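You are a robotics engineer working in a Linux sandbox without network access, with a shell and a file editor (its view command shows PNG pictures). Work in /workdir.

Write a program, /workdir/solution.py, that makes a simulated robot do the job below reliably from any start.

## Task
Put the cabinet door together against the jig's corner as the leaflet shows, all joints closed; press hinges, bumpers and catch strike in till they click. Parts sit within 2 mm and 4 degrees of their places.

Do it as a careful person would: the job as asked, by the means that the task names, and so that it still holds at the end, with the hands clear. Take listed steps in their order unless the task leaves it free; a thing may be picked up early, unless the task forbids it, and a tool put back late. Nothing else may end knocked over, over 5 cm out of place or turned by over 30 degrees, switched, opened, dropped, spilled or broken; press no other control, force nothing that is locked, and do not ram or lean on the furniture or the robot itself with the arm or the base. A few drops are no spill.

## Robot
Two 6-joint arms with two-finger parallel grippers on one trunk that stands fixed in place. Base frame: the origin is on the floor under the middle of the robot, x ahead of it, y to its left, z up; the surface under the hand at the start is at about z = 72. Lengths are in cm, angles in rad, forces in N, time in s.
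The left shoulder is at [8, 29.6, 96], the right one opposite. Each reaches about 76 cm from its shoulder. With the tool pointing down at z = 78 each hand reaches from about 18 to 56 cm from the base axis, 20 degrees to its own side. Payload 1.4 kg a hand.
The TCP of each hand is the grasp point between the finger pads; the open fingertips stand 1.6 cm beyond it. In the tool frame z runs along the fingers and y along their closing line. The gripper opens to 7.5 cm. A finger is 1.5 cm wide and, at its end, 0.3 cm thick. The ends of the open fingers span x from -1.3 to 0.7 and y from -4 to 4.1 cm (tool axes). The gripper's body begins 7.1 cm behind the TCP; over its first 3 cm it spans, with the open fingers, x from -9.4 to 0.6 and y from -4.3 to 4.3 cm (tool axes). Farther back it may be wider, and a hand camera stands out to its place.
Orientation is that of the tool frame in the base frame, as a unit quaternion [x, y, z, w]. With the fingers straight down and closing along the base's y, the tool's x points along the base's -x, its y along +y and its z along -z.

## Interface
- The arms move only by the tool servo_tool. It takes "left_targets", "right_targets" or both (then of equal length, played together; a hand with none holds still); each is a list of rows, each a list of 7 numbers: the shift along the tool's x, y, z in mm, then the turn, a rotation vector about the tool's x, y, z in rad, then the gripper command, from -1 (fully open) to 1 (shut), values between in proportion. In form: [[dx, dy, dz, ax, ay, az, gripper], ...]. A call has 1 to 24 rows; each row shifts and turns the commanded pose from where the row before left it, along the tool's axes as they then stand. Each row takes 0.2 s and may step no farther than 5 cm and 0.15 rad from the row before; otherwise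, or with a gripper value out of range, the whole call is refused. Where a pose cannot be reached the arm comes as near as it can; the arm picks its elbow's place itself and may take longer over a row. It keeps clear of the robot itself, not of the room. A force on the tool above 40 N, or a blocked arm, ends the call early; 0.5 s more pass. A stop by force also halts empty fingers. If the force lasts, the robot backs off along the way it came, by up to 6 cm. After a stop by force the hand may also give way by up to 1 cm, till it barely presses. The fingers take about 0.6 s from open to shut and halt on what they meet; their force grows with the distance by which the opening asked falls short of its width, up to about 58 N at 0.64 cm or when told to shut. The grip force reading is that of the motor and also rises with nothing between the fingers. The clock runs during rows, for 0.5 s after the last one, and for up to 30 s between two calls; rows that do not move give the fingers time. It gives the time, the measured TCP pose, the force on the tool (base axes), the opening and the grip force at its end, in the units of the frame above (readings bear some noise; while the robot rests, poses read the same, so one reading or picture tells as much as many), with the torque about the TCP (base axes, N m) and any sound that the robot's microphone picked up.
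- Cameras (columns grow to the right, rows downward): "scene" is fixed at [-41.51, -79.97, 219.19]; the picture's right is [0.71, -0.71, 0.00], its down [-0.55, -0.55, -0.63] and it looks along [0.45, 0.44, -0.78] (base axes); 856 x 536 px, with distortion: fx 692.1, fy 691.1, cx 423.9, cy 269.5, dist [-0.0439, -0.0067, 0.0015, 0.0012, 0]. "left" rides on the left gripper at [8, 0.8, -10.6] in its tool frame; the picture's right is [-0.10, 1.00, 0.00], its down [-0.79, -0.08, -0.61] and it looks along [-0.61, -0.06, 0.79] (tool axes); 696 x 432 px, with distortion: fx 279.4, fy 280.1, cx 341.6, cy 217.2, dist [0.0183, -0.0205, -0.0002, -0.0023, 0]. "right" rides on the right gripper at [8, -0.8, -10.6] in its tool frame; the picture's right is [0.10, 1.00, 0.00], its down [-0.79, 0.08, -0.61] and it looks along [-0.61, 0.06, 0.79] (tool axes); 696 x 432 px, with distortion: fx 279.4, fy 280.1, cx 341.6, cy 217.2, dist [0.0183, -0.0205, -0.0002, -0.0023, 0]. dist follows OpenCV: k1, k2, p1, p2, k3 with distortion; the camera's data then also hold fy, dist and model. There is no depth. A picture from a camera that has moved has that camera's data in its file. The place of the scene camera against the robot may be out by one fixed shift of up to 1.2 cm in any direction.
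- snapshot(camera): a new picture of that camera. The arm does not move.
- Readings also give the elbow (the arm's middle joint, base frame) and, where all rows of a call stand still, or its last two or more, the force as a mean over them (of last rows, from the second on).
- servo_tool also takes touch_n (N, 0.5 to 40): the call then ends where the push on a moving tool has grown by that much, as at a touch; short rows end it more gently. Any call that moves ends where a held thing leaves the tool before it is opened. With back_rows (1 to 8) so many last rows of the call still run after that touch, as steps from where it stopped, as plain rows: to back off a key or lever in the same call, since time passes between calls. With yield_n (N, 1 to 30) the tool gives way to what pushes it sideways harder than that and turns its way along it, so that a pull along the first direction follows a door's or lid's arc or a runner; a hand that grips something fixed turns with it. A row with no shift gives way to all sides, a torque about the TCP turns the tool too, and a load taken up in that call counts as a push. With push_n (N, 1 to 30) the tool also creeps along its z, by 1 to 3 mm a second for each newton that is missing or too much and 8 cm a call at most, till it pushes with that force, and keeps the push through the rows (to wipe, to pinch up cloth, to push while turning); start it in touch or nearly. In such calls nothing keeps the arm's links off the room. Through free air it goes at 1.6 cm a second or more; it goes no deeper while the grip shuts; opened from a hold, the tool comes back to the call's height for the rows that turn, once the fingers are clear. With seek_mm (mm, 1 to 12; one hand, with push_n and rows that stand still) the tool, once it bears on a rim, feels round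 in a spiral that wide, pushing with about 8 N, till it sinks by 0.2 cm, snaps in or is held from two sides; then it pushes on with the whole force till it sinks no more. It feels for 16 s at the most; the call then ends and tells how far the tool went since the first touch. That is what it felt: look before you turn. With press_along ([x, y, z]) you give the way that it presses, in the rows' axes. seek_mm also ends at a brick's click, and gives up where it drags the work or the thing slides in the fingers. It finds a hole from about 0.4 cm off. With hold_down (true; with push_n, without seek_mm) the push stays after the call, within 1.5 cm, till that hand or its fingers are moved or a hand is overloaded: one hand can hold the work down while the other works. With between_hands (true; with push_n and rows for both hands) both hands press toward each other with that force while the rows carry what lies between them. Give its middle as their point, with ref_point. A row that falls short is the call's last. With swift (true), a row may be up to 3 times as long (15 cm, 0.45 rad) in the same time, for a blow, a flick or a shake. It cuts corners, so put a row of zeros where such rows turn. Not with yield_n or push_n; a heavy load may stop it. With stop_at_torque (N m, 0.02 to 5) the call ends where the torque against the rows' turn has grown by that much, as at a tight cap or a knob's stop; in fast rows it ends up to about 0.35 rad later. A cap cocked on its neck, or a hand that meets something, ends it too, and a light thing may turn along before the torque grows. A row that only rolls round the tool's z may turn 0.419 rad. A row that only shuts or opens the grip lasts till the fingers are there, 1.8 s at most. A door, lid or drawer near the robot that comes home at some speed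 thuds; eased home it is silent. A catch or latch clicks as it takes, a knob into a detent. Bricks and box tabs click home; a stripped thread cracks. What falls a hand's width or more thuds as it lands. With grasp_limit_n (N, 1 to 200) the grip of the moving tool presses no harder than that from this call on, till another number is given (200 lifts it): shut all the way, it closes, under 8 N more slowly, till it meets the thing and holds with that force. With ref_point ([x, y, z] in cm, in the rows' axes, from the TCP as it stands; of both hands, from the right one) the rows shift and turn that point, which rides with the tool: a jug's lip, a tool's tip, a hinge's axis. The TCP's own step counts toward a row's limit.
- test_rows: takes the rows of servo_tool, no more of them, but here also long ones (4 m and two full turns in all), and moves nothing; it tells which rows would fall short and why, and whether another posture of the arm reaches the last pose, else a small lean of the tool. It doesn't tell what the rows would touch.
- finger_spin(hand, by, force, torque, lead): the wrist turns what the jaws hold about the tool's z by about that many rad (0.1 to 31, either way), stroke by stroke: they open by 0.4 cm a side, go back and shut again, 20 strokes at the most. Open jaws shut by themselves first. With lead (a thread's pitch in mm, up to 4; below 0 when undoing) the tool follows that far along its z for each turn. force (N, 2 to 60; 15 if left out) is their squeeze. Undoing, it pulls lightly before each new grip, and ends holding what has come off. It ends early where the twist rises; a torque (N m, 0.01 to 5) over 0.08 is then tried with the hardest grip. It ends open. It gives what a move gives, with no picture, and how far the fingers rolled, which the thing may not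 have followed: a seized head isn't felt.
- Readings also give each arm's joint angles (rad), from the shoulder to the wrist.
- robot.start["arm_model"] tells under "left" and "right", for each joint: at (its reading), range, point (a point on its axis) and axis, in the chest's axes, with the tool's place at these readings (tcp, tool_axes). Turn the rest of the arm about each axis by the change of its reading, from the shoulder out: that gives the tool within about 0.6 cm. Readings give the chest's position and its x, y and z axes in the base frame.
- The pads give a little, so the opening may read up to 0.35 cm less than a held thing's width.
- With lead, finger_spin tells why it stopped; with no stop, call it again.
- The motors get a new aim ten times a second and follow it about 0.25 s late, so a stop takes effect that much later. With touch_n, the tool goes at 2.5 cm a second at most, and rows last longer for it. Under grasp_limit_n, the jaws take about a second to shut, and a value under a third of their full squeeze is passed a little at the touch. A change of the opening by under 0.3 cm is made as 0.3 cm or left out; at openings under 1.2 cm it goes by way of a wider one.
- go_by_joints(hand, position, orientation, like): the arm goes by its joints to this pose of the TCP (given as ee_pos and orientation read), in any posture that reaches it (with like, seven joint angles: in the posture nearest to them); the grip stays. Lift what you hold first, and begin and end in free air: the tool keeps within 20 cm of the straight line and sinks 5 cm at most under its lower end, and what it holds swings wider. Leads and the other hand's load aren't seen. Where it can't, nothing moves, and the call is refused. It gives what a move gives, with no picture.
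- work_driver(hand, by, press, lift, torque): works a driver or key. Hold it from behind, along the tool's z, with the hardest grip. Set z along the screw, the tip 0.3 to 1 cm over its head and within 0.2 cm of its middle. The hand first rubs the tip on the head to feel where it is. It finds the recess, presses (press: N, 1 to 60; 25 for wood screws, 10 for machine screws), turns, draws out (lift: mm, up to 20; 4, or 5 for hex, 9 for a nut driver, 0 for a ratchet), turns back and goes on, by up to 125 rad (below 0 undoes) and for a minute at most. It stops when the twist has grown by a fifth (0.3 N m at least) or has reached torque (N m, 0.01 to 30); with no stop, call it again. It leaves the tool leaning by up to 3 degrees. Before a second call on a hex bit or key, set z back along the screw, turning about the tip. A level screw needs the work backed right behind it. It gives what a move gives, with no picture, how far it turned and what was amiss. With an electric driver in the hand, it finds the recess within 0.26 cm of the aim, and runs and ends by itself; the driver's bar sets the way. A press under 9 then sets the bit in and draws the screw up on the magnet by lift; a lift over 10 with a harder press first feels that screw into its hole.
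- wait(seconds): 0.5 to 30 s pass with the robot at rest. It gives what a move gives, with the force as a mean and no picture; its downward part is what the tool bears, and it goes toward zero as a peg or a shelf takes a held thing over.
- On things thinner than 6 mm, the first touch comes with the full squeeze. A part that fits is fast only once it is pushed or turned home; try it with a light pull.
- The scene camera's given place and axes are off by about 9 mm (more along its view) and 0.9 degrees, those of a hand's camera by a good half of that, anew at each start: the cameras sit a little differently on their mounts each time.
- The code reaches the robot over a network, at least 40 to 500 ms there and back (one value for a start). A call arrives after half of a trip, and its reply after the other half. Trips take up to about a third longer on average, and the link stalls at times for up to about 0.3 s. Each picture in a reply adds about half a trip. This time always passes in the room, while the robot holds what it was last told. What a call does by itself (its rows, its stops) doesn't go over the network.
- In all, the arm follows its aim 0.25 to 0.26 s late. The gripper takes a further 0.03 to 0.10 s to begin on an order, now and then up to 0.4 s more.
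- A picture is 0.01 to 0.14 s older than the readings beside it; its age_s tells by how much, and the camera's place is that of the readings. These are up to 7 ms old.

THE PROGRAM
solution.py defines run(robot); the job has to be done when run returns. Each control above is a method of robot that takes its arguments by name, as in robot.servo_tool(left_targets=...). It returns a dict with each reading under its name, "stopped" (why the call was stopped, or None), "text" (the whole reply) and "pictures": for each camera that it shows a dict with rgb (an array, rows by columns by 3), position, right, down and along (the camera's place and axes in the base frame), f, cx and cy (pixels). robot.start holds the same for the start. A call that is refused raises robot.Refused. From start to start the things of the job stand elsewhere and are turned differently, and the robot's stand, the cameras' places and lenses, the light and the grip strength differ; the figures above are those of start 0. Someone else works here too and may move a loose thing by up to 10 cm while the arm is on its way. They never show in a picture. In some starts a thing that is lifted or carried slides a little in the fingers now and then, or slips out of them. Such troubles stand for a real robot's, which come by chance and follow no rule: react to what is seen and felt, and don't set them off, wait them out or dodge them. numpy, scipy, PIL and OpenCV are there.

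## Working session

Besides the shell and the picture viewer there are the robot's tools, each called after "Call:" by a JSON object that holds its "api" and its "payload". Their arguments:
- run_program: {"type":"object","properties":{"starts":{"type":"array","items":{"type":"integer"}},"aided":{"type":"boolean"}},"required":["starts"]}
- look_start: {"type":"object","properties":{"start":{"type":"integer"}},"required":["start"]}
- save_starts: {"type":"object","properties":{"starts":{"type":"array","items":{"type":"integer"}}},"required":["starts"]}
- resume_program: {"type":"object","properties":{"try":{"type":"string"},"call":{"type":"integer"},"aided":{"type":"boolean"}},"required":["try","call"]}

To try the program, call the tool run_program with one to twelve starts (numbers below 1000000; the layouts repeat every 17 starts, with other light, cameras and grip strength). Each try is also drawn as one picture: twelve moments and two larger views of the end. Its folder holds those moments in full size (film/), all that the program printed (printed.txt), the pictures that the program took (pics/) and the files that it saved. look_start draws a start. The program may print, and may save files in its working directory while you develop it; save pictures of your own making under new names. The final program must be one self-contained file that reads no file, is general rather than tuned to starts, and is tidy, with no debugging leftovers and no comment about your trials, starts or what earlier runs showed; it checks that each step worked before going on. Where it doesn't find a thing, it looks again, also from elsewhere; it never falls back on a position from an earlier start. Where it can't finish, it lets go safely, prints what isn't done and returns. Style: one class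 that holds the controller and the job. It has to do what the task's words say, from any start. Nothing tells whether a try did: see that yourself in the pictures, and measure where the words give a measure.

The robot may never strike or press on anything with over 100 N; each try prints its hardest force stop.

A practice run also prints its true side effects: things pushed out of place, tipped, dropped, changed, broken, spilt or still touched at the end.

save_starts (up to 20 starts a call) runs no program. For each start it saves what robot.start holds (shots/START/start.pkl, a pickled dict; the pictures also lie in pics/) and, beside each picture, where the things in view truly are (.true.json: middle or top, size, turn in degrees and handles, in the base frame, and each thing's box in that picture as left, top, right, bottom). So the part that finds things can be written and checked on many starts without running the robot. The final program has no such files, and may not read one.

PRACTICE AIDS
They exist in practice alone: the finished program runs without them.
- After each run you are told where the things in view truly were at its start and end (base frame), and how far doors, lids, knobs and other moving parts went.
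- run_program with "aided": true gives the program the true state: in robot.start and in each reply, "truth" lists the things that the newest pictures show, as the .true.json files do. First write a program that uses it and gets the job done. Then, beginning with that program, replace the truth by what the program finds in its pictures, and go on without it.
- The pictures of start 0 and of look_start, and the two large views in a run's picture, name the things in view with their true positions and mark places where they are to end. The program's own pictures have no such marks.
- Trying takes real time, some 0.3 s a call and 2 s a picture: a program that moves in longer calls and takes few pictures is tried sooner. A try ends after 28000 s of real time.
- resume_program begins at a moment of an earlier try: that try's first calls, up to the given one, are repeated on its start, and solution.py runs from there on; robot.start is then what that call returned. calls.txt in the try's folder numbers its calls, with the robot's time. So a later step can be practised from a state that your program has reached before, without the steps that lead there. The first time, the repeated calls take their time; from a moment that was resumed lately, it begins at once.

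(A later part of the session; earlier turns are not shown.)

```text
[3056]  touched 0 [-0.31 -0.28  0.06] -0.06
[3060]  swept [ 0.15 -0.34  0.02] -0.02
[3063]  swept [ 0.42 -0.35  0.01] -0.01
[3065]  wiggled 3.5 [ 0.27 -0.34  0.02] -0.02
[3068]  wiggled 5 [ 0.23 -0.4   0.04] -0.04
[3072]  wiggled 6 [ 0.25 -0.36  0.02] -0.02
[3079]  swept [ 1.   -0.37  0.05] -0.05
[3080]   fit catch stile 0.82 0.82 [ 0.21 -0.24  0.08 -0.01 -0.    0.  ] [-20.08 -14.25   1.03]
[3080]  at [ 0.79 -0.27 -0.02] way [0.26 0.97 0.  ] turn [-1.05  0.25  0.73]
[3086]  touched 0 [-0.22 -0.05 -0.04] -0.03
Traceback (most recent call last):
  File "/workdir/dev/devrun.py", line 93, in whole
    try: j.run()
         ~~~~~^^
  File "/workdir/dev/door.py", line 2283, in run
    self.fit_hardware()
    ~~~~~~~~~~~~~~~~~^^
  File "/workdir/dev/door.py", line 2226, in fit_hardware
    self.attempt(self.mount, *fittings[-1])
    ~~~~~~~~~~~~^^^^^^^^^^^^^^^^^^^^^^^^^^^
  File "/workdir/dev/door.py", line 2134, in attempt
    return step(thing, *details)
  File "/workdir/dev/door.py", line 2192, in mount
    self.insert(step, stile, seat)
    ~~~~~~~~~~~^^^^^^^^^^^^^^^^^^^
  File "/workdir/dev/door.py", line 1926, in insert
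    self.move((arm, tool_at(start - 0.3 * Z)), force=0.7 * way - 2 * Z)
    ~~~~~~~~~^^^^^^^^^^^^^^^^^^^^^^^^^^^^^^^^^^^^^^^^^^^^^^^^^^^^^^^^^^
  File "/workdir/dev/door.py", line 1315, in move
    return self.play(*((arm, reachable_steps(arm.command, path)) for arm, path in moves), **options)
           ~~~~~~~~~^^^^^^^^^^^^^^^^^^^^^^^^^^^^^^^^^^^^^^^^^^^^^^^^^^^^^^^^^^^^^^^^^^^^^^^^^^^^^^^^
  File "/workdir/dev/door.py", line 1264, in play
    self.read(self.robot.servo_tool(**{key: part[first:first + 24] for key, part in rows.items()}, **options))
              ~~~~~~~~~~~~~~~~~~~~~^^^^^^^^^^^^^^^^^^^^^^^^^^^^^^^^^^^^^^^^^^^^^^^^^^^^^^^^^^^^^^^^^^^^^^^^^^
  File "/workdir/dev/devrun.py", line 17, in g
    if time.time()-T0>LIMIT[0]: LIMIT[0]=1e9; raise Late
                                              ^^^^^^^^^^
devrun.Late
CHECKPOINT crash call 1525 t 3087.7








































END cpu 147 wall 8524 home hcrrppphhc

start 125: the program ran to its end; ended at 2237 s after 1335 calls; force stops 1, the hardest at 40 N; side effects: none; picture: runs/045_start125/film.png
truly, at the start (base frame, cm): hinge stile middle [31.1, 29.3, 72.9], turned -179.0 degrees; catch stile middle [32.2, 19.9, 72.9], turned 3.0 degrees; door rail middle [31.8, 37.9, 72.9], turned -85.0 degrees; door rail middle [53.0, 33.6, 72.9], turned -26.0 degrees; door plank middle [31.7, -22.1, 73.2], turned 7.0 degrees; door plank middle [30.0, -30.8, 73.2], turned -1.0 degrees; door plank middle [31.8, -39.5, 73.2], turned 9.0 degrees; cup hinge middle [60.3, -46.0, 73.1], turned 62.0 degrees; cup hinge middle [53.6, -43.4, 73.1], turned 157.0 degrees; press-in bumper middle [46.5, -37.9, 72.7], turned -100.0 degrees; catch strike middle [28.3, -2.2, 73.5],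 turned -2.0 degrees; press-in bumper middle [58.5, -22.0, 72.7], turned -6.0 degrees; door leaflet middle [58.4, 2.5, 85.3], turned -90.0 degrees; cabinet leg middle [45.2, -49.8, 75.7], turned -90.0 degrees; cabinet leg middle [45.2, -56.2, 75.7], turned -90.0 degrees
truly, at the end (base frame, cm): hinge stile middle [44.0, 0.0, 73.5], turned -90.0 degrees; catch stile middle [26.5, 0.0, 73.5], turned -90.0 degrees; door rail middle [35.2, 11.5, 73.5], turned -90.0 degrees; door rail middle [35.2, -11.6, 73.5], turned 90.0 degrees; door plank middle [30.8, 0.1, 73.5], turned 90.0 degrees; door plank middle [39.7, 0.1, 73.5], turned 90.0 degrees; door plank middle [35.2, 0.1, 73.5], turned 90.0 degrees; cup hinge middle [44.5, -8.0, 77.3], turned -90.0 degrees; cup hinge middle [44.5, 8.0, 77.3], turned -90.0 degrees; press-in bumper middle [25.5, -11.5, 74.6], turned -155.0 degrees; catch strike middle [25.5, 0.0, 74.5], turned -30.0 degrees; press-in bumper middle [25.5, 11.5, 74.6], turned 104.0 degrees; leg socket middle [27.5, -58.5, 74.0], turned -97.0 degrees; leg socket middle [36.5, -58.5, 74.0], turned -82.0 degrees; cabinet leg middle [45.2, -49.8, 75.7], turned -90.0 degrees; cabinet leg middle [45.2, -56.2, 75.7], turned -90.0 degrees
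   0.  ] [-21.36 -25.49   1.84]
[2117]  press 6 [-0.06 -0.1   0.28] [0.0, -0.4, 11.2]
  [2118.7] TEXT heard: snap
[2119]  press 12 [-0.08 -0.07  0.16] [-0.8, 0.0, 16.9]
CHECKPOINT h5 call 1275 t 2123.6
  cpu 148 rss 341
[2135]   anchor 0.85 [-0.09  0.07 -0.04 -0.31  0.02 -0.05]
[2135]   anchor 0.76 [-0.03 -0.06  0.33  0.15  0.03 -0.08]
[2135]   fit catch stile 0.81 0.81 [0.02 0.05 0.   0.   0.   0.  ] [-20.27 -13.97   0.95]
[2135] SEATED catch stile [-0.02  0.03  0.    0.    0.   -0.05]
[2135] SEATED catch stile [-0.02  0.03  0.    0.    0.   -0.05]
[2135]  push hinge stile [0. 1. 0.] right cost 3.2 tool [ 0.18  0.18 -0.97] [-0.71  0.71 -0.  ] aside 0 travel 0.07
[2148]  pushed [ 0.14  0.16  0.06 -0.   -0.01  0.  ]
[2154]   anchor 0.90 [ 0.1   0.08 -0.01  0.08 -0.06 -0.01]
[2154]   fit hinge stile 0.91 0.91 [-0.09 -0.01  0.    0.    0.    0.01] [ -2.84 -14.01   0.95]
[2154]  push catch stile [0. 1. 0.] right cost 2.7 tool [-0.35  0.09 -0.93] [-0.48  0.84  0.26] aside 0 travel -0.03
[2165]  pushed [ 0.11  0.07  0.05  0.   -0.    0.  ]
[2171]   anchor 0.94 [-0.02  0.11  0.07 -0.09  0.06  0.06]
[2171]   fit catch stile 0.91 0.91 [-0.03 -0.08  0.    0.    0.    0.  ] [-20.29 -14.05   0.95]
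[2171]  push catch stile [1. 0. 0.] left cost 10.9 tool [ 0.   -0.5  -0.87] [-0.    0.87 -0.5 ] aside 0 travel 0.04
[2195]  pushed [-0.06 -0.01  0.15  0.    0.01  0.  ]
[2201]   anchor 0.69 [ 0.04 -0.09  0.02  0.04 -0.11  0.42]
[2201]   fit catch stile 0.87 0.87 [-0.    0.14  0.    0.    0.   -0.01] [-20.3  -13.91   0.95]
[2220]   anchor 0.87 [-0.09  0.05 -0.01 -0.19 -0.18 -0.13]
[2220]   anchor 0.67 [ 0.08 -0.04  0.01 -0.2   0.63 -0.63]
[2220]   fit rail 0.68 0.68 [ 0.36 -0.02  0.    0.    0.    0.  ] [-11.14 -25.62   0.95]
[2220] SEATED hinge stile [-0.09 -0.01  0.    0.    0.    0.39]
[2220] SEATED hinge stile [-0.09 -0.01  0.    0.    0.    0.39]
[2220] SEATED rail [ 0.36 -0.02  0.    0.    0.    0.18]
[2229]   anchor 0.94 [ 0.01  0.07 -0.03 -0.02 -0.04 -0.03]
[2229]   anchor 0.88 [ 0.11  0.05  0.12 -0.14  0.14 -0.26]
[2229]   fit rail 0.61 0.61 [-0.29 -0.05  0.    0.    0.   -0.  ] [-11.43 -25.66   0.95]
[2229] SEATED rail [ 0.07 -0.06  0.    0.    0.    0.03]
[2229] SEATED catch stile [-0.05  0.09  0.    0.    0.   -0.5 ]
[2229] SEATED catch stile [-0.05  0.09  0.    0.    0.   -0.5 ]
The door is together, and its hardware has clicked in.
CHECKPOINT end call 1333 t 2230.9
  cpu 155 rss 341








































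END cpu 156 wall 4779 home rrppphhbchcb

start 134: the program ran to its end; ended at 1902 s after 1058 calls; force stops 0; side effects: none; picture: runs/045_start134/film.png
truly, at the start (base frame, cm): hinge stile middle [39.9, 51.1, 72.9], turned 0.0 degrees; catch stile middle [38.1, 40.7, 72.9], turned 6.0 degrees; door rail middle [30.0, 59.5, 72.9], turned -98.0 degrees; door rail middle [50.9, 60.8, 72.9], turned 77.0 degrees; door plank middle [36.5, -3.4, 73.2], turned 0.0 degrees; door plank middle [36.5, -10.5, 73.2], turned -1.0 degrees; door plank middle [34.7, -17.5, 73.2], turned 2.0 degrees; cup hinge middle [66.4, -18.9, 73.1], turned -69.0 degrees; cup hinge middle [36.2, -27.6, 73.1], turned -151.0 degrees; press-in bumper middle [54.0, -1.9, 72.7], turned -46.0 degrees; catch strike middle [49.7, -7.3, 72.9], turned 100.0 degrees; press-in bumper middle [34.4, 17.0, 73.3], turned -112.0 degrees; leg socket middle [32.5, -38.5, 74.0], turned -97.0 degrees; leg socket middle [41.5, -38.5, 74.0], turned -82.0 degrees; leg socket middle [32.5, -47.5, 74.0], turned -85.0 degrees; leg socket middle [41.5, -47.5, 74.0], turned -93.0 degrees
truly, at the end (base frame, cm): hinge stile middle [49.0, 20.0, 73.5], turned -90.0 degrees; catch stile middle [31.5, 20.0, 73.5], turned -90.0 degrees; door rail middle [40.2, 31.5, 73.5], turned -90.0 degrees; door rail middle [40.2, 8.5, 73.5], turned 90.0 degrees; door plank middle [40.3, 20.1, 73.5], turned -90.0 degrees; door plank middle [35.9, 20.1, 73.5], turned -90.0 degrees; door plank middle [44.8, 20.0, 73.5], turned 90.0 degrees; cup hinge middle [49.5, 12.0, 77.3], turned -90.0 degrees; cup hinge middle [49.5, 28.0, 77.3], turned -90.0 degrees; press-in bumper middle [30.5, 8.5, 74.6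], turned -33.0 degrees; catch strike middle [30.5, 20.0, 74.5], turned 104.0 degrees; press-in bumper middle [30.5, 31.5, 74.6], turned 103.0 degrees; leg socket middle [32.5, -47.5, 74.0], turned -85.0 degrees; leg socket middle [32.5, -38.5, 74.0], turned -97.0 degrees; leg socket middle [41.5, -47.5, 74.0], turned -93.0 degrees; leg socket middle [41.5, -38.5, 74.0], turned -82.0 degrees
2]  fingertips 1 [ 0.07  0.25 -0.97] 4.9
[1770]   fit catch stile 0.61 0.61 [ 0.07 -0.08  0.06  0.    0.    0.  ] [-20.31 -13.85   1.01]
[1770]   fit bumper 0.9 0.65 [ 0.02  0.3  -0.    0.    0.    0.  ] [-21.42 -24.96   1.9 ]
[1784]  press 6 [0.16 0.34 0.38] [0.8, 0.5, 7.5]
[1785]  press 11 [0.19 0.41 0.32] [-1.9, -2.7, 13.9]
  [1786.9] TEXT heard: snap
[1787]  press 17 [0.22 0.38 0.26] [0.6, -0.3, 18.8]
CHECKPOINT h5 call 1005 t 1792.4
  cpu 118 rss 294
[1811]   anchor 0.88 [ 0.04  0.12 -0.01  0.09  0.58 -0.32]
[1811]   anchor 0.53 [ 0.    0.02 -0.02 -0.09 -0.06  0.29]
[1811]   fit catch stile 0.82 0.82 [ 0.03 -0.19  0.    0.    0.    0.  ] [-20.36 -13.96   0.95]
[1811] SEATED catch stile [-0.11  0.04  0.    0.    0.   -0.03]
[1811] SEATED catch stile [-0.11  0.04  0.    0.    0.   -0.03]
[1811]  push hinge stile [0. 1. 0.] left cost 2.6 tool [ 0.5  -0.   -0.87] [-0.  1. -0.] aside 0 travel 0.00
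[1832]  pushed [-0.14 -0.02 -0.25 -0.01  0.01 -0.  ]
[1838]   anchor 0.89 [ 0.02 -0.04 -0.04  0.05 -0.12 -0.04]
[1838]   fit hinge stile 0.84 0.84 [-0.08 -0.01  0.    0.    0.    0.01] [ -2.83 -14.01   0.95]
[1838]  push catch stile [0. 1. 0.] left cost 2.9 tool [-0.26 -0.   -0.97] [-0.  1. -0.] aside 0 travel -0.04
[1853]  pushed [-0.2  -0.11 -0.12  0.    0.01  0.  ]
[1859]   anchor 0.93 [-0.02  0.03  0.02 -0.   -0.07 -0.12]
[1859]   fit catch stile 0.86 0.86 [ 0.  -0.1  0.   0.   0.   0. ] [-20.35 -14.06   0.95]
[1859]  push catch stile [1. 0. 0.] left cost 3.1 tool [ 0.25  0.07 -0.97] [-0.26  0.97 -0.  ] aside 0 travel 0.10
[1874]  pushed [-0.19  0.14  0.2   0.01  0.01 -0.  ]
[1880]   anchor 0.69 [ 0.01 -0.14  0.03  0.18 -0.05  0.51]
[1880]   fit catch stile 0.59 0.59 [ 0.05 -0.02  0.    0.    0.   -0.01] [-20.3  -14.08   0.95]
[1891]   anchor 0.96 [ 0.03  0.05  0.09  0.11  0.04 -0.28]
[1891]   anchor 0.93 [-0.11  0.14 -0.01 -0.06 -0.02 -0.05]
[1891]   fit rail 0.95 0.95 [0.09 0.   0.   0.   0.   0.  ] [-11.41 -25.6    0.95]
[1891] SEATED hinge stile [-0.08 -0.01  0.    0.    0.    0.35]
[1891] SEATED hinge stile [-0.08 -0.01  0.    0.    0.    0.35]
[1891] SEATED rail [0.09 0.   0.   0.   0.   0.25]
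[1891] SEATED rail [0.09 0.   0.   0.   0.   0.25]
[1891] SEATED catch stile [-0.05 -0.08  0.    0.    0.   -0.51]
[1891] SEATED catch stile [-0.05 -0.08  0.    0.    0.   -0.51]
The door is together, and its hardware has clicked in.
CHECKPOINT end call 1055 t 1893.5
  cpu 124 rss 294








































END cpu 125 wall 3899 home hcrpprhhbbcp

start 126: the program ran to its end; ended at 1987 s after 1127 calls; force stops 0; side effects: none; picture: runs/045_start126/film.png
truly, at the start (base frame, cm): hinge stile middle [40.6, 30.8, 72.9], turned -1.0 degrees; catch stile middle [37.5, 21.2, 72.9], turned -179.0 degrees; door rail middle [30.2, 39.6, 72.9], turned -101.0 degrees; door rail middle [54.0, 41.6, 72.9], turned -90.0 degrees; door plank middle [34.0, -21.6, 73.2], turned 4.0 degrees; door plank middle [35.8, -28.9, 73.2], turned 4.0 degrees; door plank middle [33.3, -36.6, 73.2], turned -4.0 degrees; cup hinge middle [52.1, -35.3, 73.1], turned 18.0 degrees; cup hinge middle [59.2, -45.1, 73.1], turned 178.0 degrees; press-in bumper middle [38.7, -44.2, 72.7], turned -24.0 degrees; catch strike middle [51.4, -28.1, 72.9], turned -115.0 degrees; press-in bumper middle [65.3, -31.5, 72.7], turned -179.0 degrees; leg socket middle [32.5, -58.5, 74.0], turned -97.0 degrees; leg socket middle [41.5, -58.5, 74.0], turned -82.0 degrees; leg socket middle [32.5, -67.5, 74.0], turned -85.0 degrees; leg socket middle [41.5, -67.5, 74.0], turned -93.0 degrees
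truly, at the end (base frame, cm): hinge stile middle [49.0, 0.0, 73.5], turned -90.0 degrees; catch stile middle [31.5, 0.0, 73.5], turned -90.0 degrees; door rail middle [40.2, 11.5, 73.5], turned -90.0 degrees; door rail middle [40.2, -11.4, 73.5], turned 90.0 degrees; door plank middle [35.8, 0.1, 73.5], turned 89.0 degrees; door plank middle [40.2, 0.1, 73.5], turned 89.0 degrees; door plank middle [44.7, 0.1, 73.5], turned 89.0 degrees; cup hinge middle [49.5, 8.0, 77.3], turned -90.0 degrees; cup hinge middle [49.5, -8.0, 77.3], turned -90.0 degrees; press-in bumper middle [30.5, 11.5, 74.6], turned 102.0 degrees; catch strike middle [30.5, 0.0, 74.5], turned -56.0 degrees; press-in bumper middle [30.5, -11.5, 74.6], turned -48.0 degrees; leg socket middle [32.5, -58.5, 74.0], turned -97.0 degrees; leg socket middle [41.5, -58.5, 74.0], turned -82.0 degrees; leg socket middle [32.5, -67.5, 74.0], turned -85.0 degrees; leg socket middle [41.5, -67.5, 74.0], turned -93.0 degrees
6 [ 0.02 -0.03  0.36] [-0.3, 0.2, 11.0]
[1873]  press 12 [ 0.07 -0.03  0.36] [0.6, 0.5, 17.6]
  [1874.7] TEXT heard: snap
[1875]  press 18 [-0.01 -0.04  0.24] [-0.8, 0.1, 24.9]
CHECKPOINT h5 call 1070 t 1880.1
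  cpu 130 rss 256
[1892]   anchor 0.96 [ 0.02 -0.   -0.08 -0.11  0.17 -0.12]
[1892]   anchor 0.79 [-0.1   0.06  0.03 -0.48  0.39 -0.16]
[1892]   fit catch stile 0.98 0.98 [0.03 0.04 0.   0.   0.   0.  ] [-20.31 -14.03   0.95]
[1892] SEATED catch stile [-0.06 -0.03  0.    0.    0.    0.57]
[1892] SEATED catch stile [-0.06 -0.03  0.    0.    0.    0.57]
[1892]  push hinge stile [0. 1. 0.] right cost 2.8 tool [ 0. -0. -1.] [-0.  1. -0.] aside 0 travel 0.02
[1908]  pushed [ 0.04 -0.01  0.09  0.01  0.   -0.  ]
[1914]   anchor 0.84 [0.12 0.1  0.02 0.02 0.22 0.23]
[1914]   fit hinge stile 0.83 0.83 [ 0.08  0.    0.    0.    0.   -0.01] [ -2.71 -14.     0.95]
[1914]  push catch stile [0. 1. 0.] right cost 2.9 tool [-0.35  0.09 -0.93] [-0.48  0.84  0.26] aside 0 travel 0.03
[1928]  pushed [-0.03  0.03 -0.04 -0.    0.   -0.  ]
[1933]   anchor 0.88 [ 0.03  0.1   0.04 -0.12 -0.    0.  ]
[1933]   fit catch stile 0.91 0.91 [-0.15 -0.04  0.    0.    0.   -0.01] [-20.46 -14.04   0.95]
[1933]  push catch stile [1. 0. 0.] right cost 5.6 tool [ 0.26  0.48 -0.84] [-0.   -0.87 -0.5 ] aside 0 travel 0.21
[1952]  pushed [ 0.09 -0.01  0.08  0.    0.   -0.  ]
[1958]   anchor 0.80 [ 0.02  0.04 -0.04 -0.2   0.32 -0.24]
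[1958]   fit catch stile 0.76 0.76 [0.06 0.17 0.   0.   0.   0.  ] [-20.19 -13.86   0.95]
[1968]   anchor 0.80 [ 0.02 -0.24  0.03  0.25  0.18  0.27]
[1968]   anchor 0.75 [-0.01  0.02  0.   -0.45  0.09 -0.03]
[1968]   consensus 0.54>0.85
[1968]   fit rail 0.85 0.54 [ 0.05  0.43  0.    0.    0.   -0.01] [-11.45 -25.17   0.95]
[1968] SEATED hinge stile [ 0.04  0.    0.    0.    0.   -0.39]
[1968] SEATED hinge stile [ 0.04  0.    0.    0.    0.   -0.39]
[1968] SEATED rail [ 0.05  0.43  0.    0.    0.   -0.31]
[1978]   anchor 0.86 [ 0.02  0.04  0.06 -0.63  0.32  0.24]
[1978]   anchor 0.67 [ 0.03 -0.03  0.03 -0.18  0.27 -0.17]
[1978]   fit rail 0.91 0.91 [-0.03 -0.16  0.    0.    0.    0.  ] [-11.48 -25.33   0.95]
[1978] SEATED rail [ 0.02  0.27  0.    0.    0.   -0.25]
[1978] SEATED catch stile [0.06 0.14 0.   0.   0.   0.27]
[1978] SEATED catch stile [0.06 0.14 0.   0.   0.   0.27]
The door is together, and its hardware has clicked in.
CHECKPOINT end call 1125 t 1980.4
  cpu 137 rss 256








































END cpu 137 wall 4162 home crrppphhhbbc

start 129: the program ran to its end; ended at 2013 s after 1223 calls; force stops 0; side effects: none; picture: runs/045_start129/film.png
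truly, at the start (base frame, cm): hinge stile middle [44.9, 49.9, 72.9], turned -2.0 degrees; catch stile middle [42.8, 40.2, 72.9], turned 1.0 degrees; door rail middle [36.5, 60.8, 72.9], turned -86.0 degrees; door rail middle [54.2, 58.0, 72.9], turned -86.0 degrees; door plank middle [38.0, -2.1, 73.2], turned 4.0 degrees; door plank middle [41.3, -10.3, 73.2], turned 0.0 degrees; door plank middle [42.1, -17.7, 73.2], turned 1.0 degrees; cup hinge middle [67.0, -14.8, 73.1], turned -151.0 degrees; cup hinge middle [46.9, -28.0, 73.1], turned -10.0 degrees; press-in bumper middle [59.8, -22.1, 72.7], turned 166.0 degrees; catch strike middle [58.1, -8.0, 72.9], turned 46.0 degrees; press-in bumper middle [48.8, 8.5, 73.3], turned 174.0 degrees; leg socket middle [37.5, -38.5, 74.0], turned -97.0 degrees; leg socket middle [37.5, -47.5, 74.0], turned -85.0 degrees; leg socket middle [46.5, -38.5, 74.0], turned -82.0 degrees; leg socket middle [46.5, -47.5, 74.0], turned -93.0 degrees
truly, at the end (base frame, cm): hinge stile middle [54.0, 20.0, 73.5], turned -90.0 degrees; catch stile middle [36.5, 20.0, 73.5], turned -90.0 degrees; door rail middle [45.2, 31.5, 73.5], turned -90.0 degrees; door rail middle [45.2, 8.4, 73.5], turned 90.0 degrees; door plank middle [49.8, 20.0, 73.5], turned -90.0 degrees; door plank middle [40.9, 20.1, 73.5], turned 90.0 degrees; door plank middle [45.3, 20.1, 73.5], turned 90.0 degrees; cup hinge middle [54.5, 12.0, 77.3], turned -90.0 degrees; cup hinge middle [54.5, 28.0, 77.3], turned -90.0 degrees; press-in bumper middle [35.5, 8.5, 74.6], turned -99.0 degrees; catch strike middle [35.5, 20.0, 74.5], turned 91.0 degrees; press-in bumper middle [35.5, 31.5, 74.6], turned -24.0 degrees; leg socket middle [37.5, -47.5, 74.0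], turned -85.0 degrees; leg socket middle [37.5, -38.5, 74.0], turned -97.0 degrees; leg socket middle [46.5, -47.5, 74.0], turned -93.0 degrees; leg socket middle [46.5, -38.5, 74.0], turned -82.0 degrees
.28 0.43] [-0.2, -0.7, 6.8]
[1891]  press 11 [0.31 0.38 0.4 ] [-0.2, -0.2, 12.0]
  [1892.3] TEXT heard: snap
[1892]  press 16 [0.24 0.3  0.36] [1.1, 1.9, 18.1]
CHECKPOINT h5 call 1158 t 1897.5
  cpu 128 rss 294
[1915]   anchor 0.94 [ 0.13  0.03 -0.    0.13  0.68 -0.21]
[1915]   anchor 0.63 [-0.3   0.13 -0.04 -0.13  0.05 -0.08]
[1915]   consensus 0.44>0.96
[1915]   fit catch stile 0.96 0.44 [ 0.18 -0.32  0.    0.    0.   -0.  ] [-20.21 -13.97   0.95]
[1915] SEATED catch stile [0.04 0.03 0.   0.   0.   0.16]
[1915] SEATED catch stile [0.04 0.03 0.   0.   0.   0.16]
[1915]  push hinge stile [0. 1. 0.] left cost 2.8 tool [ 0.5  -0.   -0.87] [-0.  1. -0.] aside 0 travel 0.00
[1940]  pushed [-0.04 -0.06 -0.04 -0.01  0.01  0.  ]
[1945]   anchor 0.88 [-0.01 -0.01 -0.02  0.03 -0.1  -0.18]
[1945]   fit hinge stile 0.83 0.83 [-0.09 -0.    0.    0.    0.    0.01] [ -2.84 -14.     0.95]
[1945]  push catch stile [0. 1. 0.] left cost 2.2 tool [ 0. -0. -1.] [-0.  1. -0.] aside 0 travel -0.03
[1960]  pushed [ 0.16 -0.09 -0.09 -0.   -0.    0.  ]
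[1965]   anchor 0.93 [ 0.05  0.04  0.09 -0.11 -0.15 -0.08]
[1965]   fit catch stile 0.85 0.85 [-0.19 -0.08  0.    0.    0.   -0.  ] [-20.4  -14.05   0.95]
[1965]  push catch stile [1. 0. 0.] left cost 2.9 tool [ 0.25  0.07 -0.97] [-0.26  0.97 -0.  ] aside 0 travel 0.15
[1980]  pushed [-0.14 -0.16  0.08 -0.    0.   -0.01]
[1986]   anchor 0.63 [-0.31  0.15  0.18  0.37 -0.19  0.56]
[1986]   fit catch stile 0.24 0.24 [ 0.13 -0.01  0.    0.    0.    0.03] [-20.26 -14.06   0.95]
[1994]   anchor 0.93 [ 0.02  0.1   0.07 -0.06  0.2  -0.14]
[1994]   anchor 0.93 [-0.04  0.11  0.   -0.12  0.07 -0.07]
[1994]   fit catch stile 0.97 0.97 [ 0.16 -0.03  0.    0.    0.   -0.  ] [-20.23 -14.08   0.95]
[2003]   anchor 0.91 [-0.01  0.06  0.1   0.11  0.04 -0.31]
[2003]   anchor 0.92 [-0.04  0.1   0.06 -0.15  0.03 -0.12]
[2003]   fit rail 0.95 0.95 [ 0.1  -0.01  0.    0.    0.    0.  ] [-11.4  -25.61   0.95]
[2003] SEATED hinge stile [-0.09 -0.    0.    0.    0.    0.39]
[2003] SEATED hinge stile [-0.09 -0.    0.    0.    0.    0.39]
[2003] SEATED rail [ 0.1  -0.01  0.    0.    0.    0.14]
[2003] SEATED rail [ 0.1  -0.01  0.    0.    0.    0.14]
[2003] SEATED catch stile [ 0.02 -0.08  0.    0.    0.    0.02]
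[2003] SEATED catch stile [ 0.02 -0.08  0.    0.    0.    0.02]
The door is together, and its hardware has clicked in.
CHECKPOINT end call 1220 t 2005.1
  cpu 135 rss 294








































END cpu 135 wall 4152 home crrpphhbchpb

start 132: the program ran to its end; ended at 1781 s after 1086 calls; force stops 0; side effects: none; picture: runs/045_start132/film.png
truly, at the start (base frame, cm): hinge stile middle [37.0, 38.8, 72.9], turned 3.0 degrees; catch stile middle [37.2, 30.6, 72.9], turned -1.0 degrees; door rail middle [31.1, 47.9, 72.9], turned -94.0 degrees; door rail middle [49.1, 49.0, 72.9], turned -85.0 degrees; door plank middle [35.0, -13.4, 73.2], turned 0.0 degrees; door plank middle [35.5, -19.7, 73.2], turned 0.0 degrees; door plank middle [36.9, -30.6, 73.0], turned -2.0 degrees; cup hinge middle [51.4, -19.2, 73.1], turned 23.0 degrees; cup hinge middle [65.1, -30.7, 73.1], turned -54.0 degrees; press-in bumper middle [56.2, -33.9, 72.7], turned -99.0 degrees; catch strike middle [43.5, -40.4, 72.9], turned 73.0 degrees; press-in bumper middle [60.4, -18.4, 72.7], turned -141.0 degrees; leg socket middle [32.5, -48.5, 74.0], turned -97.0 degrees; leg socket middle [41.5, -48.5, 74.0], turned -82.0 degrees; leg socket middle [32.5, -57.5, 74.0], turned -85.0 degrees; leg socket middle [41.5, -57.5, 74.0], turned -93.0 degrees
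truly, at the end (base frame, cm): hinge stile middle [49.0, 10.0, 73.5], turned -90.0 degrees; catch stile middle [31.5, 10.0, 73.5], turned -90.0 degrees; door rail middle [40.2, 21.5, 73.5], turned -90.0 degrees; door rail middle [40.2, -1.5, 73.5], turned 90.0 degrees; door plank middle [35.8, 10.1, 73.5], turned 91.0 degrees; door plank middle [40.2, 10.1, 73.5], turned 91.0 degrees; door plank middle [44.7, 10.1, 73.5], turned 91.0 degrees; cup hinge middle [49.5, 18.0, 77.3], turned -90.0 degrees; cup hinge middle [49.5, 2.0, 77.3], turned -90.0 degrees; press-in bumper middle [30.5, 21.5, 74.6], turned 85.0 degrees; catch strike middle [30.5, 10.0, 74.5], turned -28.0 degrees; press-in bumper middle [30.5, -1.5, 74.6], turned -48.0 degrees; leg socket middle [32.5, -48.5, 74.0], turned -97.0 degrees; leg socket middle [32.5, -57.5, 74.0], turned -85.0 degrees; leg socket middle [41.5, -48.5, 74.0], turned -82.0 degrees; leg socket middle [41.5, -57.5, 74.0], turned -93.0 degrees
-0.14  0.21  0.    0.   -0.01] [-20.15 -14.02   1.16]
[1653]   fit bumper 0.76 0.54 [ 0.05  0.16 -0.03  0.    0.    0.  ] [-21.29 -25.22   1.87]
[1666]  press 6 [-0.06 -0.09  0.2 ] [-0.8, 0.1, 9.1]
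[1668]  press 12 [-0.08 -0.14  0.12] [-0.9, 0.6, 15.8]
[1669]  press 18 [-0.13 -0.09  0.09] [0.8, 1.0, 21.7]
  [1670.6] TEXT heard: snap
[1671]  press 24 [-0.28 -0.13 -0.09] [-1.4, -0.2, 26.6]
CHECKPOINT h5 call 1029 t 1676.1
  cpu 116 rss 256
[1695]   anchor 0.84 [ 0.06  0.05  0.14 -0.    0.59 -0.19]
[1695]   anchor 0.49 [-0.07  0.01  0.04  0.06 -0.03  0.93]
[1695]   fit catch stile 0.85 0.85 [ 0.12 -0.07  0.    0.    0.   -0.01] [-20.23 -13.96   0.95]
[1695] SEATED catch stile [ 0.02  0.04  0.    0.    0.   -0.34]
[1695] SEATED catch stile [ 0.02  0.04  0.    0.    0.   -0.34]
[1695]  push hinge stile [0. 1. 0.] left cost 3.7 tool [ 0.5  -0.   -0.87] [-0.  1. -0.] aside 0 travel 0.00
[1714]  pushed [-0.07 -0.02 -0.19 -0.01  0.   -0.  ]
[1719]   anchor 0.90 [ 0.04 -0.01 -0.01 -0.   -0.17 -0.11]
[1719]   fit hinge stile 0.84 0.84 [-0.03 -0.    0.    0.    0.    0.  ] [ -2.78 -14.     0.95]
[1719]  push catch stile [0. 1. 0.] left cost 4.3 tool [ 0. -0. -1.] [-0.  1. -0.] aside 0 travel -0.04
[1734]  pushed [ 0.07 -0.11  0.05 -0.   -0.   -0.  ]
[1740]   anchor 0.93 [ 0.01  0.04  0.11 -0.08 -0.14 -0.09]
[1740]   fit catch stile 0.85 0.85 [-0.06 -0.08  0.    0.    0.    0.01] [-20.29 -14.04   0.95]
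[1740]  push catch stile [1. 0. 0.] left cost 3.9 tool [ 0.19 -0.31 -0.93] [ 0.25  0.93 -0.26] aside 0 travel 0.04
[1755]  pushed [-0.03 -0.04  0.01  0.    0.01  0.  ]
[1760]   anchor 0.44 [-0.14 -0.07  0.06  0.19 -0.05  0.67]
[1760]   fit catch stile 0.92 0.92 [ 0.1   0.12  0.    0.    0.   -0.02] [-20.18 -13.93   0.95]
[1773]   anchor 0.93 [ 0.08  0.06  0.   -0.11 -0.18 -0.05]
[1773]   anchor 0.81 [ 0.05 -0.05  0.13 -0.1  -0.2   0.01]
[1773]   fit rail 0.77 0.77 [-0.03  0.02  0.    0.    0.   -0.  ] [-11.53 -25.58   0.95]
[1773] SEATED hinge stile [-0.03 -0.    0.    0.    0.    0.11]
[1773] SEATED hinge stile [-0.03 -0.    0.    0.    0.    0.11]
[1773] SEATED rail [-0.03  0.02  0.    0.    0.   -0.04]
[1773] SEATED rail [-0.03  0.02  0.    0.    0.   -0.04]
[1773] SEATED catch stile [ 0.07  0.07  0.    0.    0.   -0.72]
[1773] SEATED catch stile [ 0.07  0.07  0.    0.    0.   -0.72]
The door is together, and its hardware has clicked in.
CHECKPOINT end call 1084 t 1774.5
  cpu 122 rss 256








































END cpu 122 wall 3854 home hcrrppphhbbc

start 77: the program ran to its end; ended at 2321 s after 1130 calls; force stops 0; side effects: none; picture: runs/045_start77/film.png
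truly, at the start (base frame, cm): hinge stile middle [40.8, 43.7, 72.9], turned 1.0 degrees; catch stile middle [37.7, 35.6, 72.9], turned -2.0 degrees; door rail middle [33.8, 55.5, 72.9], turned -98.0 degrees; door rail middle [64.4, 51.9, 72.9], turned -78.0 degrees; door plank middle [34.4, -7.0, 73.2], turned -2.0 degrees; door plank middle [37.7, -14.6, 73.2], turned 3.0 degrees; door plank middle [36.4, -21.6, 73.2], turned -3.0 degrees; cup hinge middle [39.7, -31.4, 73.1], turned 96.0 degrees; cup hinge middle [62.6, -27.7, 73.1], turned -107.0 degrees; press-in bumper middle [47.7, 17.8, 73.3], turned -167.0 degrees; catch strike middle [67.3, -20.1, 72.9], turned -62.0 degrees; press-in bumper middle [68.1, -15.2, 72.7], turned -122.0 degrees; door leaflet middle [63.4, 17.5, 85.3], turned -90.0 degrees
truly, at the end (base frame, cm): hinge stile middle [49.0, 15.0, 73.5], turned -90.0 degrees; catch stile middle [31.5, 15.0, 73.5], turned -90.0 degrees; door rail middle [40.2, 26.5, 73.5], turned -90.0 degrees; door rail middle [40.2, 3.4, 73.5], turned 90.0 degrees; door plank middle [44.8, 15.1, 73.5], turned -90.0 degrees; door plank middle [40.3, 15.1, 73.5], turned 90.0 degrees; door plank middle [35.9, 15.1, 73.5], turned 90.0 degrees; cup hinge middle [49.5, 7.0, 77.3], turned -90.0 degrees; cup hinge middle [49.5, 23.0, 77.3], turned -90.0 degrees; press-in bumper middle [30.5, 26.5, 74.6], turned 46.0 degrees; catch strike middle [30.5, 15.0, 74.5], turned 12.0 degrees; press-in bumper middle [30.5, 3.5, 74.6], turned -66.0 degrees; leg socket middle [32.5, -52.5, 74.0], turned -85.0 degrees; leg socket middle [32.5, -43.5, 74.0], turned -97.0 degrees; leg socket middle [41.5, -52.5, 74.0], turned -93.0 degrees; leg socket middle [41.5, -43.5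, 74.0], turned -82.0 degrees
-0.97] 5.2
[2179]   fit catch stile 0.91 0.91 [ 0.07  0.24 -0.09  0.    0.   -0.  ] [-20.35 -13.69   0.86]
[2179]   fit catch strike 0.66 0.79 [-0.01 -0.07 -0.    0.    0.    0.  ] [-21.43 -14.     1.9 ]
[2187]  press 6 [-0.05  0.12  0.13] [-0.4, -1.3, 6.4]
[2189]  press 11 [0.06 0.08 0.09] [-0.2, 0.5, 12.2]
[2191]  press 15 [0.04 0.14 0.06] [1.0, 0.4, 16.2]
  [2192.5] TEXT heard: snap
[2192]  press 20 [ 0.09  0.18 -0.06] [0.0, 1.4, 20.2]
[2218]   anchor 0.80 [ 0.07 -0.11  0.19 -0.05  0.01 -0.14]
[2218]   anchor 0.87 [ 0.04  0.09 -0.13 -0.08  0.11  0.12]
[2218]   fit catch stile 0.93 0.93 [ 0.04 -0.11  0.    0.    0.    0.  ] [-20.37 -14.04   0.95]
[2218] SEATED catch stile [-0.12 -0.04  0.    0.    0.   -0.3 ]
[2218] SEATED catch stile [-0.12 -0.04  0.    0.    0.   -0.3 ]
[2218]  push hinge stile [0. 1. 0.] left cost 3.0 tool [ 0.5  -0.   -0.87] [-0.  1. -0.] aside 0 travel 0.07
[2240]  pushed [-0.08 -0.06 -0.24 -0.01  0.01 -0.  ]
[2247]   anchor 0.76 [-0.13  0.08 -0.02 -0.29  0.25  0.25]
[2247]   fit hinge stile 0.85 0.85 [ 0.09  0.02  0.    0.    0.   -0.01] [ -2.66 -14.04   0.95]
[2247]  push catch stile [0. 1. 0.] left cost 3.7 tool [-0.26 -0.   -0.97] [-0.  1. -0.] aside 0 travel 0.04
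[2266]  pushed [-0.1  -0.17 -0.23 -0.01  0.   -0.  ]
[2273]   anchor 0.80 [-0.08 -0.    0.06 -0.04  0.05 -0.04]
[2273]   fit catch stile 0.87 0.87 [0.08 0.01 0.   0.   0.   0.01] [-20.3  -14.03   0.95]
[2273]  push catch stile [1. 0. 0.] left cost 3.7 tool [ 0.25  0.07 -0.97] [-0.26  0.97 -0.  ] aside 0 travel 0.05
[2290]  pushed [-0.14  0.18  0.15  0.01  0.01 -0.  ]
[2297]   anchor 0.73 [-0.02 -0.16 -0.06 -0.23 -0.01  0.34]
[2297]   fit catch stile 0.83 0.83 [ 0.03  0.01  0.    0.    0.   -0.01] [-20.27 -14.02   0.95]
[2311]   anchor 0.91 [-0.05  0.12  0.05 -0.43 -0.43  0.06]
[2311]   anchor 0.67 [ 0.02  0.01  0.07 -0.18 -0.17  0.03]
[2311]   fit rail 0.86 0.86 [-0.04 -0.05  0.    0.    0.   -0.  ] [-11.54 -25.65   0.95]
[2311] SEATED hinge stile [ 0.09 -0.04  0.    0.    0.   -0.47]
[2311] SEATED hinge stile [ 0.09 -0.04  0.    0.    0.   -0.47]
[2311] SEATED rail [-0.04 -0.05  0.    0.    0.   -0.08]
[2311] SEATED rail [-0.04 -0.05  0.    0.    0.   -0.08]
[2311] SEATED catch stile [-0.02 -0.02  0.    0.    0.   -0.41]
[2311] SEATED catch stile [-0.02 -0.02  0.    0.    0.   -0.41]
The door is together, and its hardware has clicked in.
CHECKPOINT end call 1128 t 2313.4
  cpu 132 rss 427








































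END cpu 133 wall 4762 home hcrrppphhbbc
```

```bash
cd /workdir; ls runs | tail -15; ls dev; wc -l dev/src/*; cat dev/lg.sh
```

```text
043_start117
043_start122
044_start104
044_start105
044_start122
044_start88
045_start121
045_start125
045_start126
045_start129
045_start132
045_start134
045_start139
045_start77
045_start88
__pycache__
a1.py
an1.py
an2.py
ba0.py
ba1.py
bu1.py
build.sh
bund.pkl
c1.py
c2.py
c3.py
c42.py
cache
cam.py
core0.py
d1.py
d2.py
d3.py
d4.py
d5.py
data.py
devbot.py
devrun.py
door.py
door_old.py
e.py
e1.pkl
e1.py
e2.pkl
e2.py
e3.py
e4.py
e41.py
e42.py
e43.py
e44.py
e45.py
e46.py
e47.py
e48.py
e5.py
e6.py
ed.py
eq.pkl
ev1.py
ev2.py
f1.py
f2.py
f3.py
fin2.py
fin3.py
finger.py
fingers.pkl
fit0.py
g1.py
g2.py
g3.py
g4.py
g5.py
g6.py
g7.py
gr1.py
gr2.py
gr3.py
h0.pkl
h1.py
h2.py
h3.py
h4.py
h5.py
h6.py
h7.py
h8.py
ins.sh
ins2.py
jig0.pkl
k1.py
kin.py
lay.pkl
lay.py
lg.sh
m1.py
m2.py
m3.py
m4.py
m5.py
m6.py
m7.py
m8.py
m9.py
mem.py
mont.py
o1.txt
o2.txt
o3.txt
o4.txt
p1.py
p2.py
p3.py
p4.py
p5.py
p6.py
proxy.py
q1.py
q2.py
q3.py
q4.py
q5.py
q6.py
r1.py
r2.py
r3.py
s1.py
src
src_bak1
src_bak10
src_bak11
src_bak12
src_bak13
src_bak2
src_bak3
src_bak4
src_bak5
src_bak6
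src_bak7
src_bak8
src_bak9
stub_whole.py
t1.py
t10.py
t11.py
t2.py
t3.py
t4.py
t5.py
t6.py
t7.py
t8.py
t9.py
v1.py
v2.py
v3.py
view.py
w1.pkl
w1.txt
w2.pkl
w2.txt
wide.py
z1.py
z2.py
    81 dev/src/00_head.py
   159 dev/src/10_robot.py
   127 dev/src/15_parts.py
   247 dev/src/20_pictures.py
   131 dev/src/25_fit.py
   260 dev/src/30_find.py
   201 dev/src/40_plan.py
   201 dev/src/50_class.py
   892 dev/src/60_handle.py
     4 dev/src/99_run.py
  2303 total
#!/bin/sh
# lg.sh run t0 t1
awk -v a=$2 -v b=$3 '{ if (match($0,/^\[[0-9]+\]/)) t=substr($0,2,RLENGTH-2)+0; if (t>=a && t<=b && $0!="") print }' /workdir/runs/$1/printed.txt | sed 's/  */ /g; s/\[ /[/g; s/ \]/]/g; s/-0\. /0 /g; s/-0\.\]/0]/g; s/0\. /0 /g' | cut -c1-${4:-200}
```

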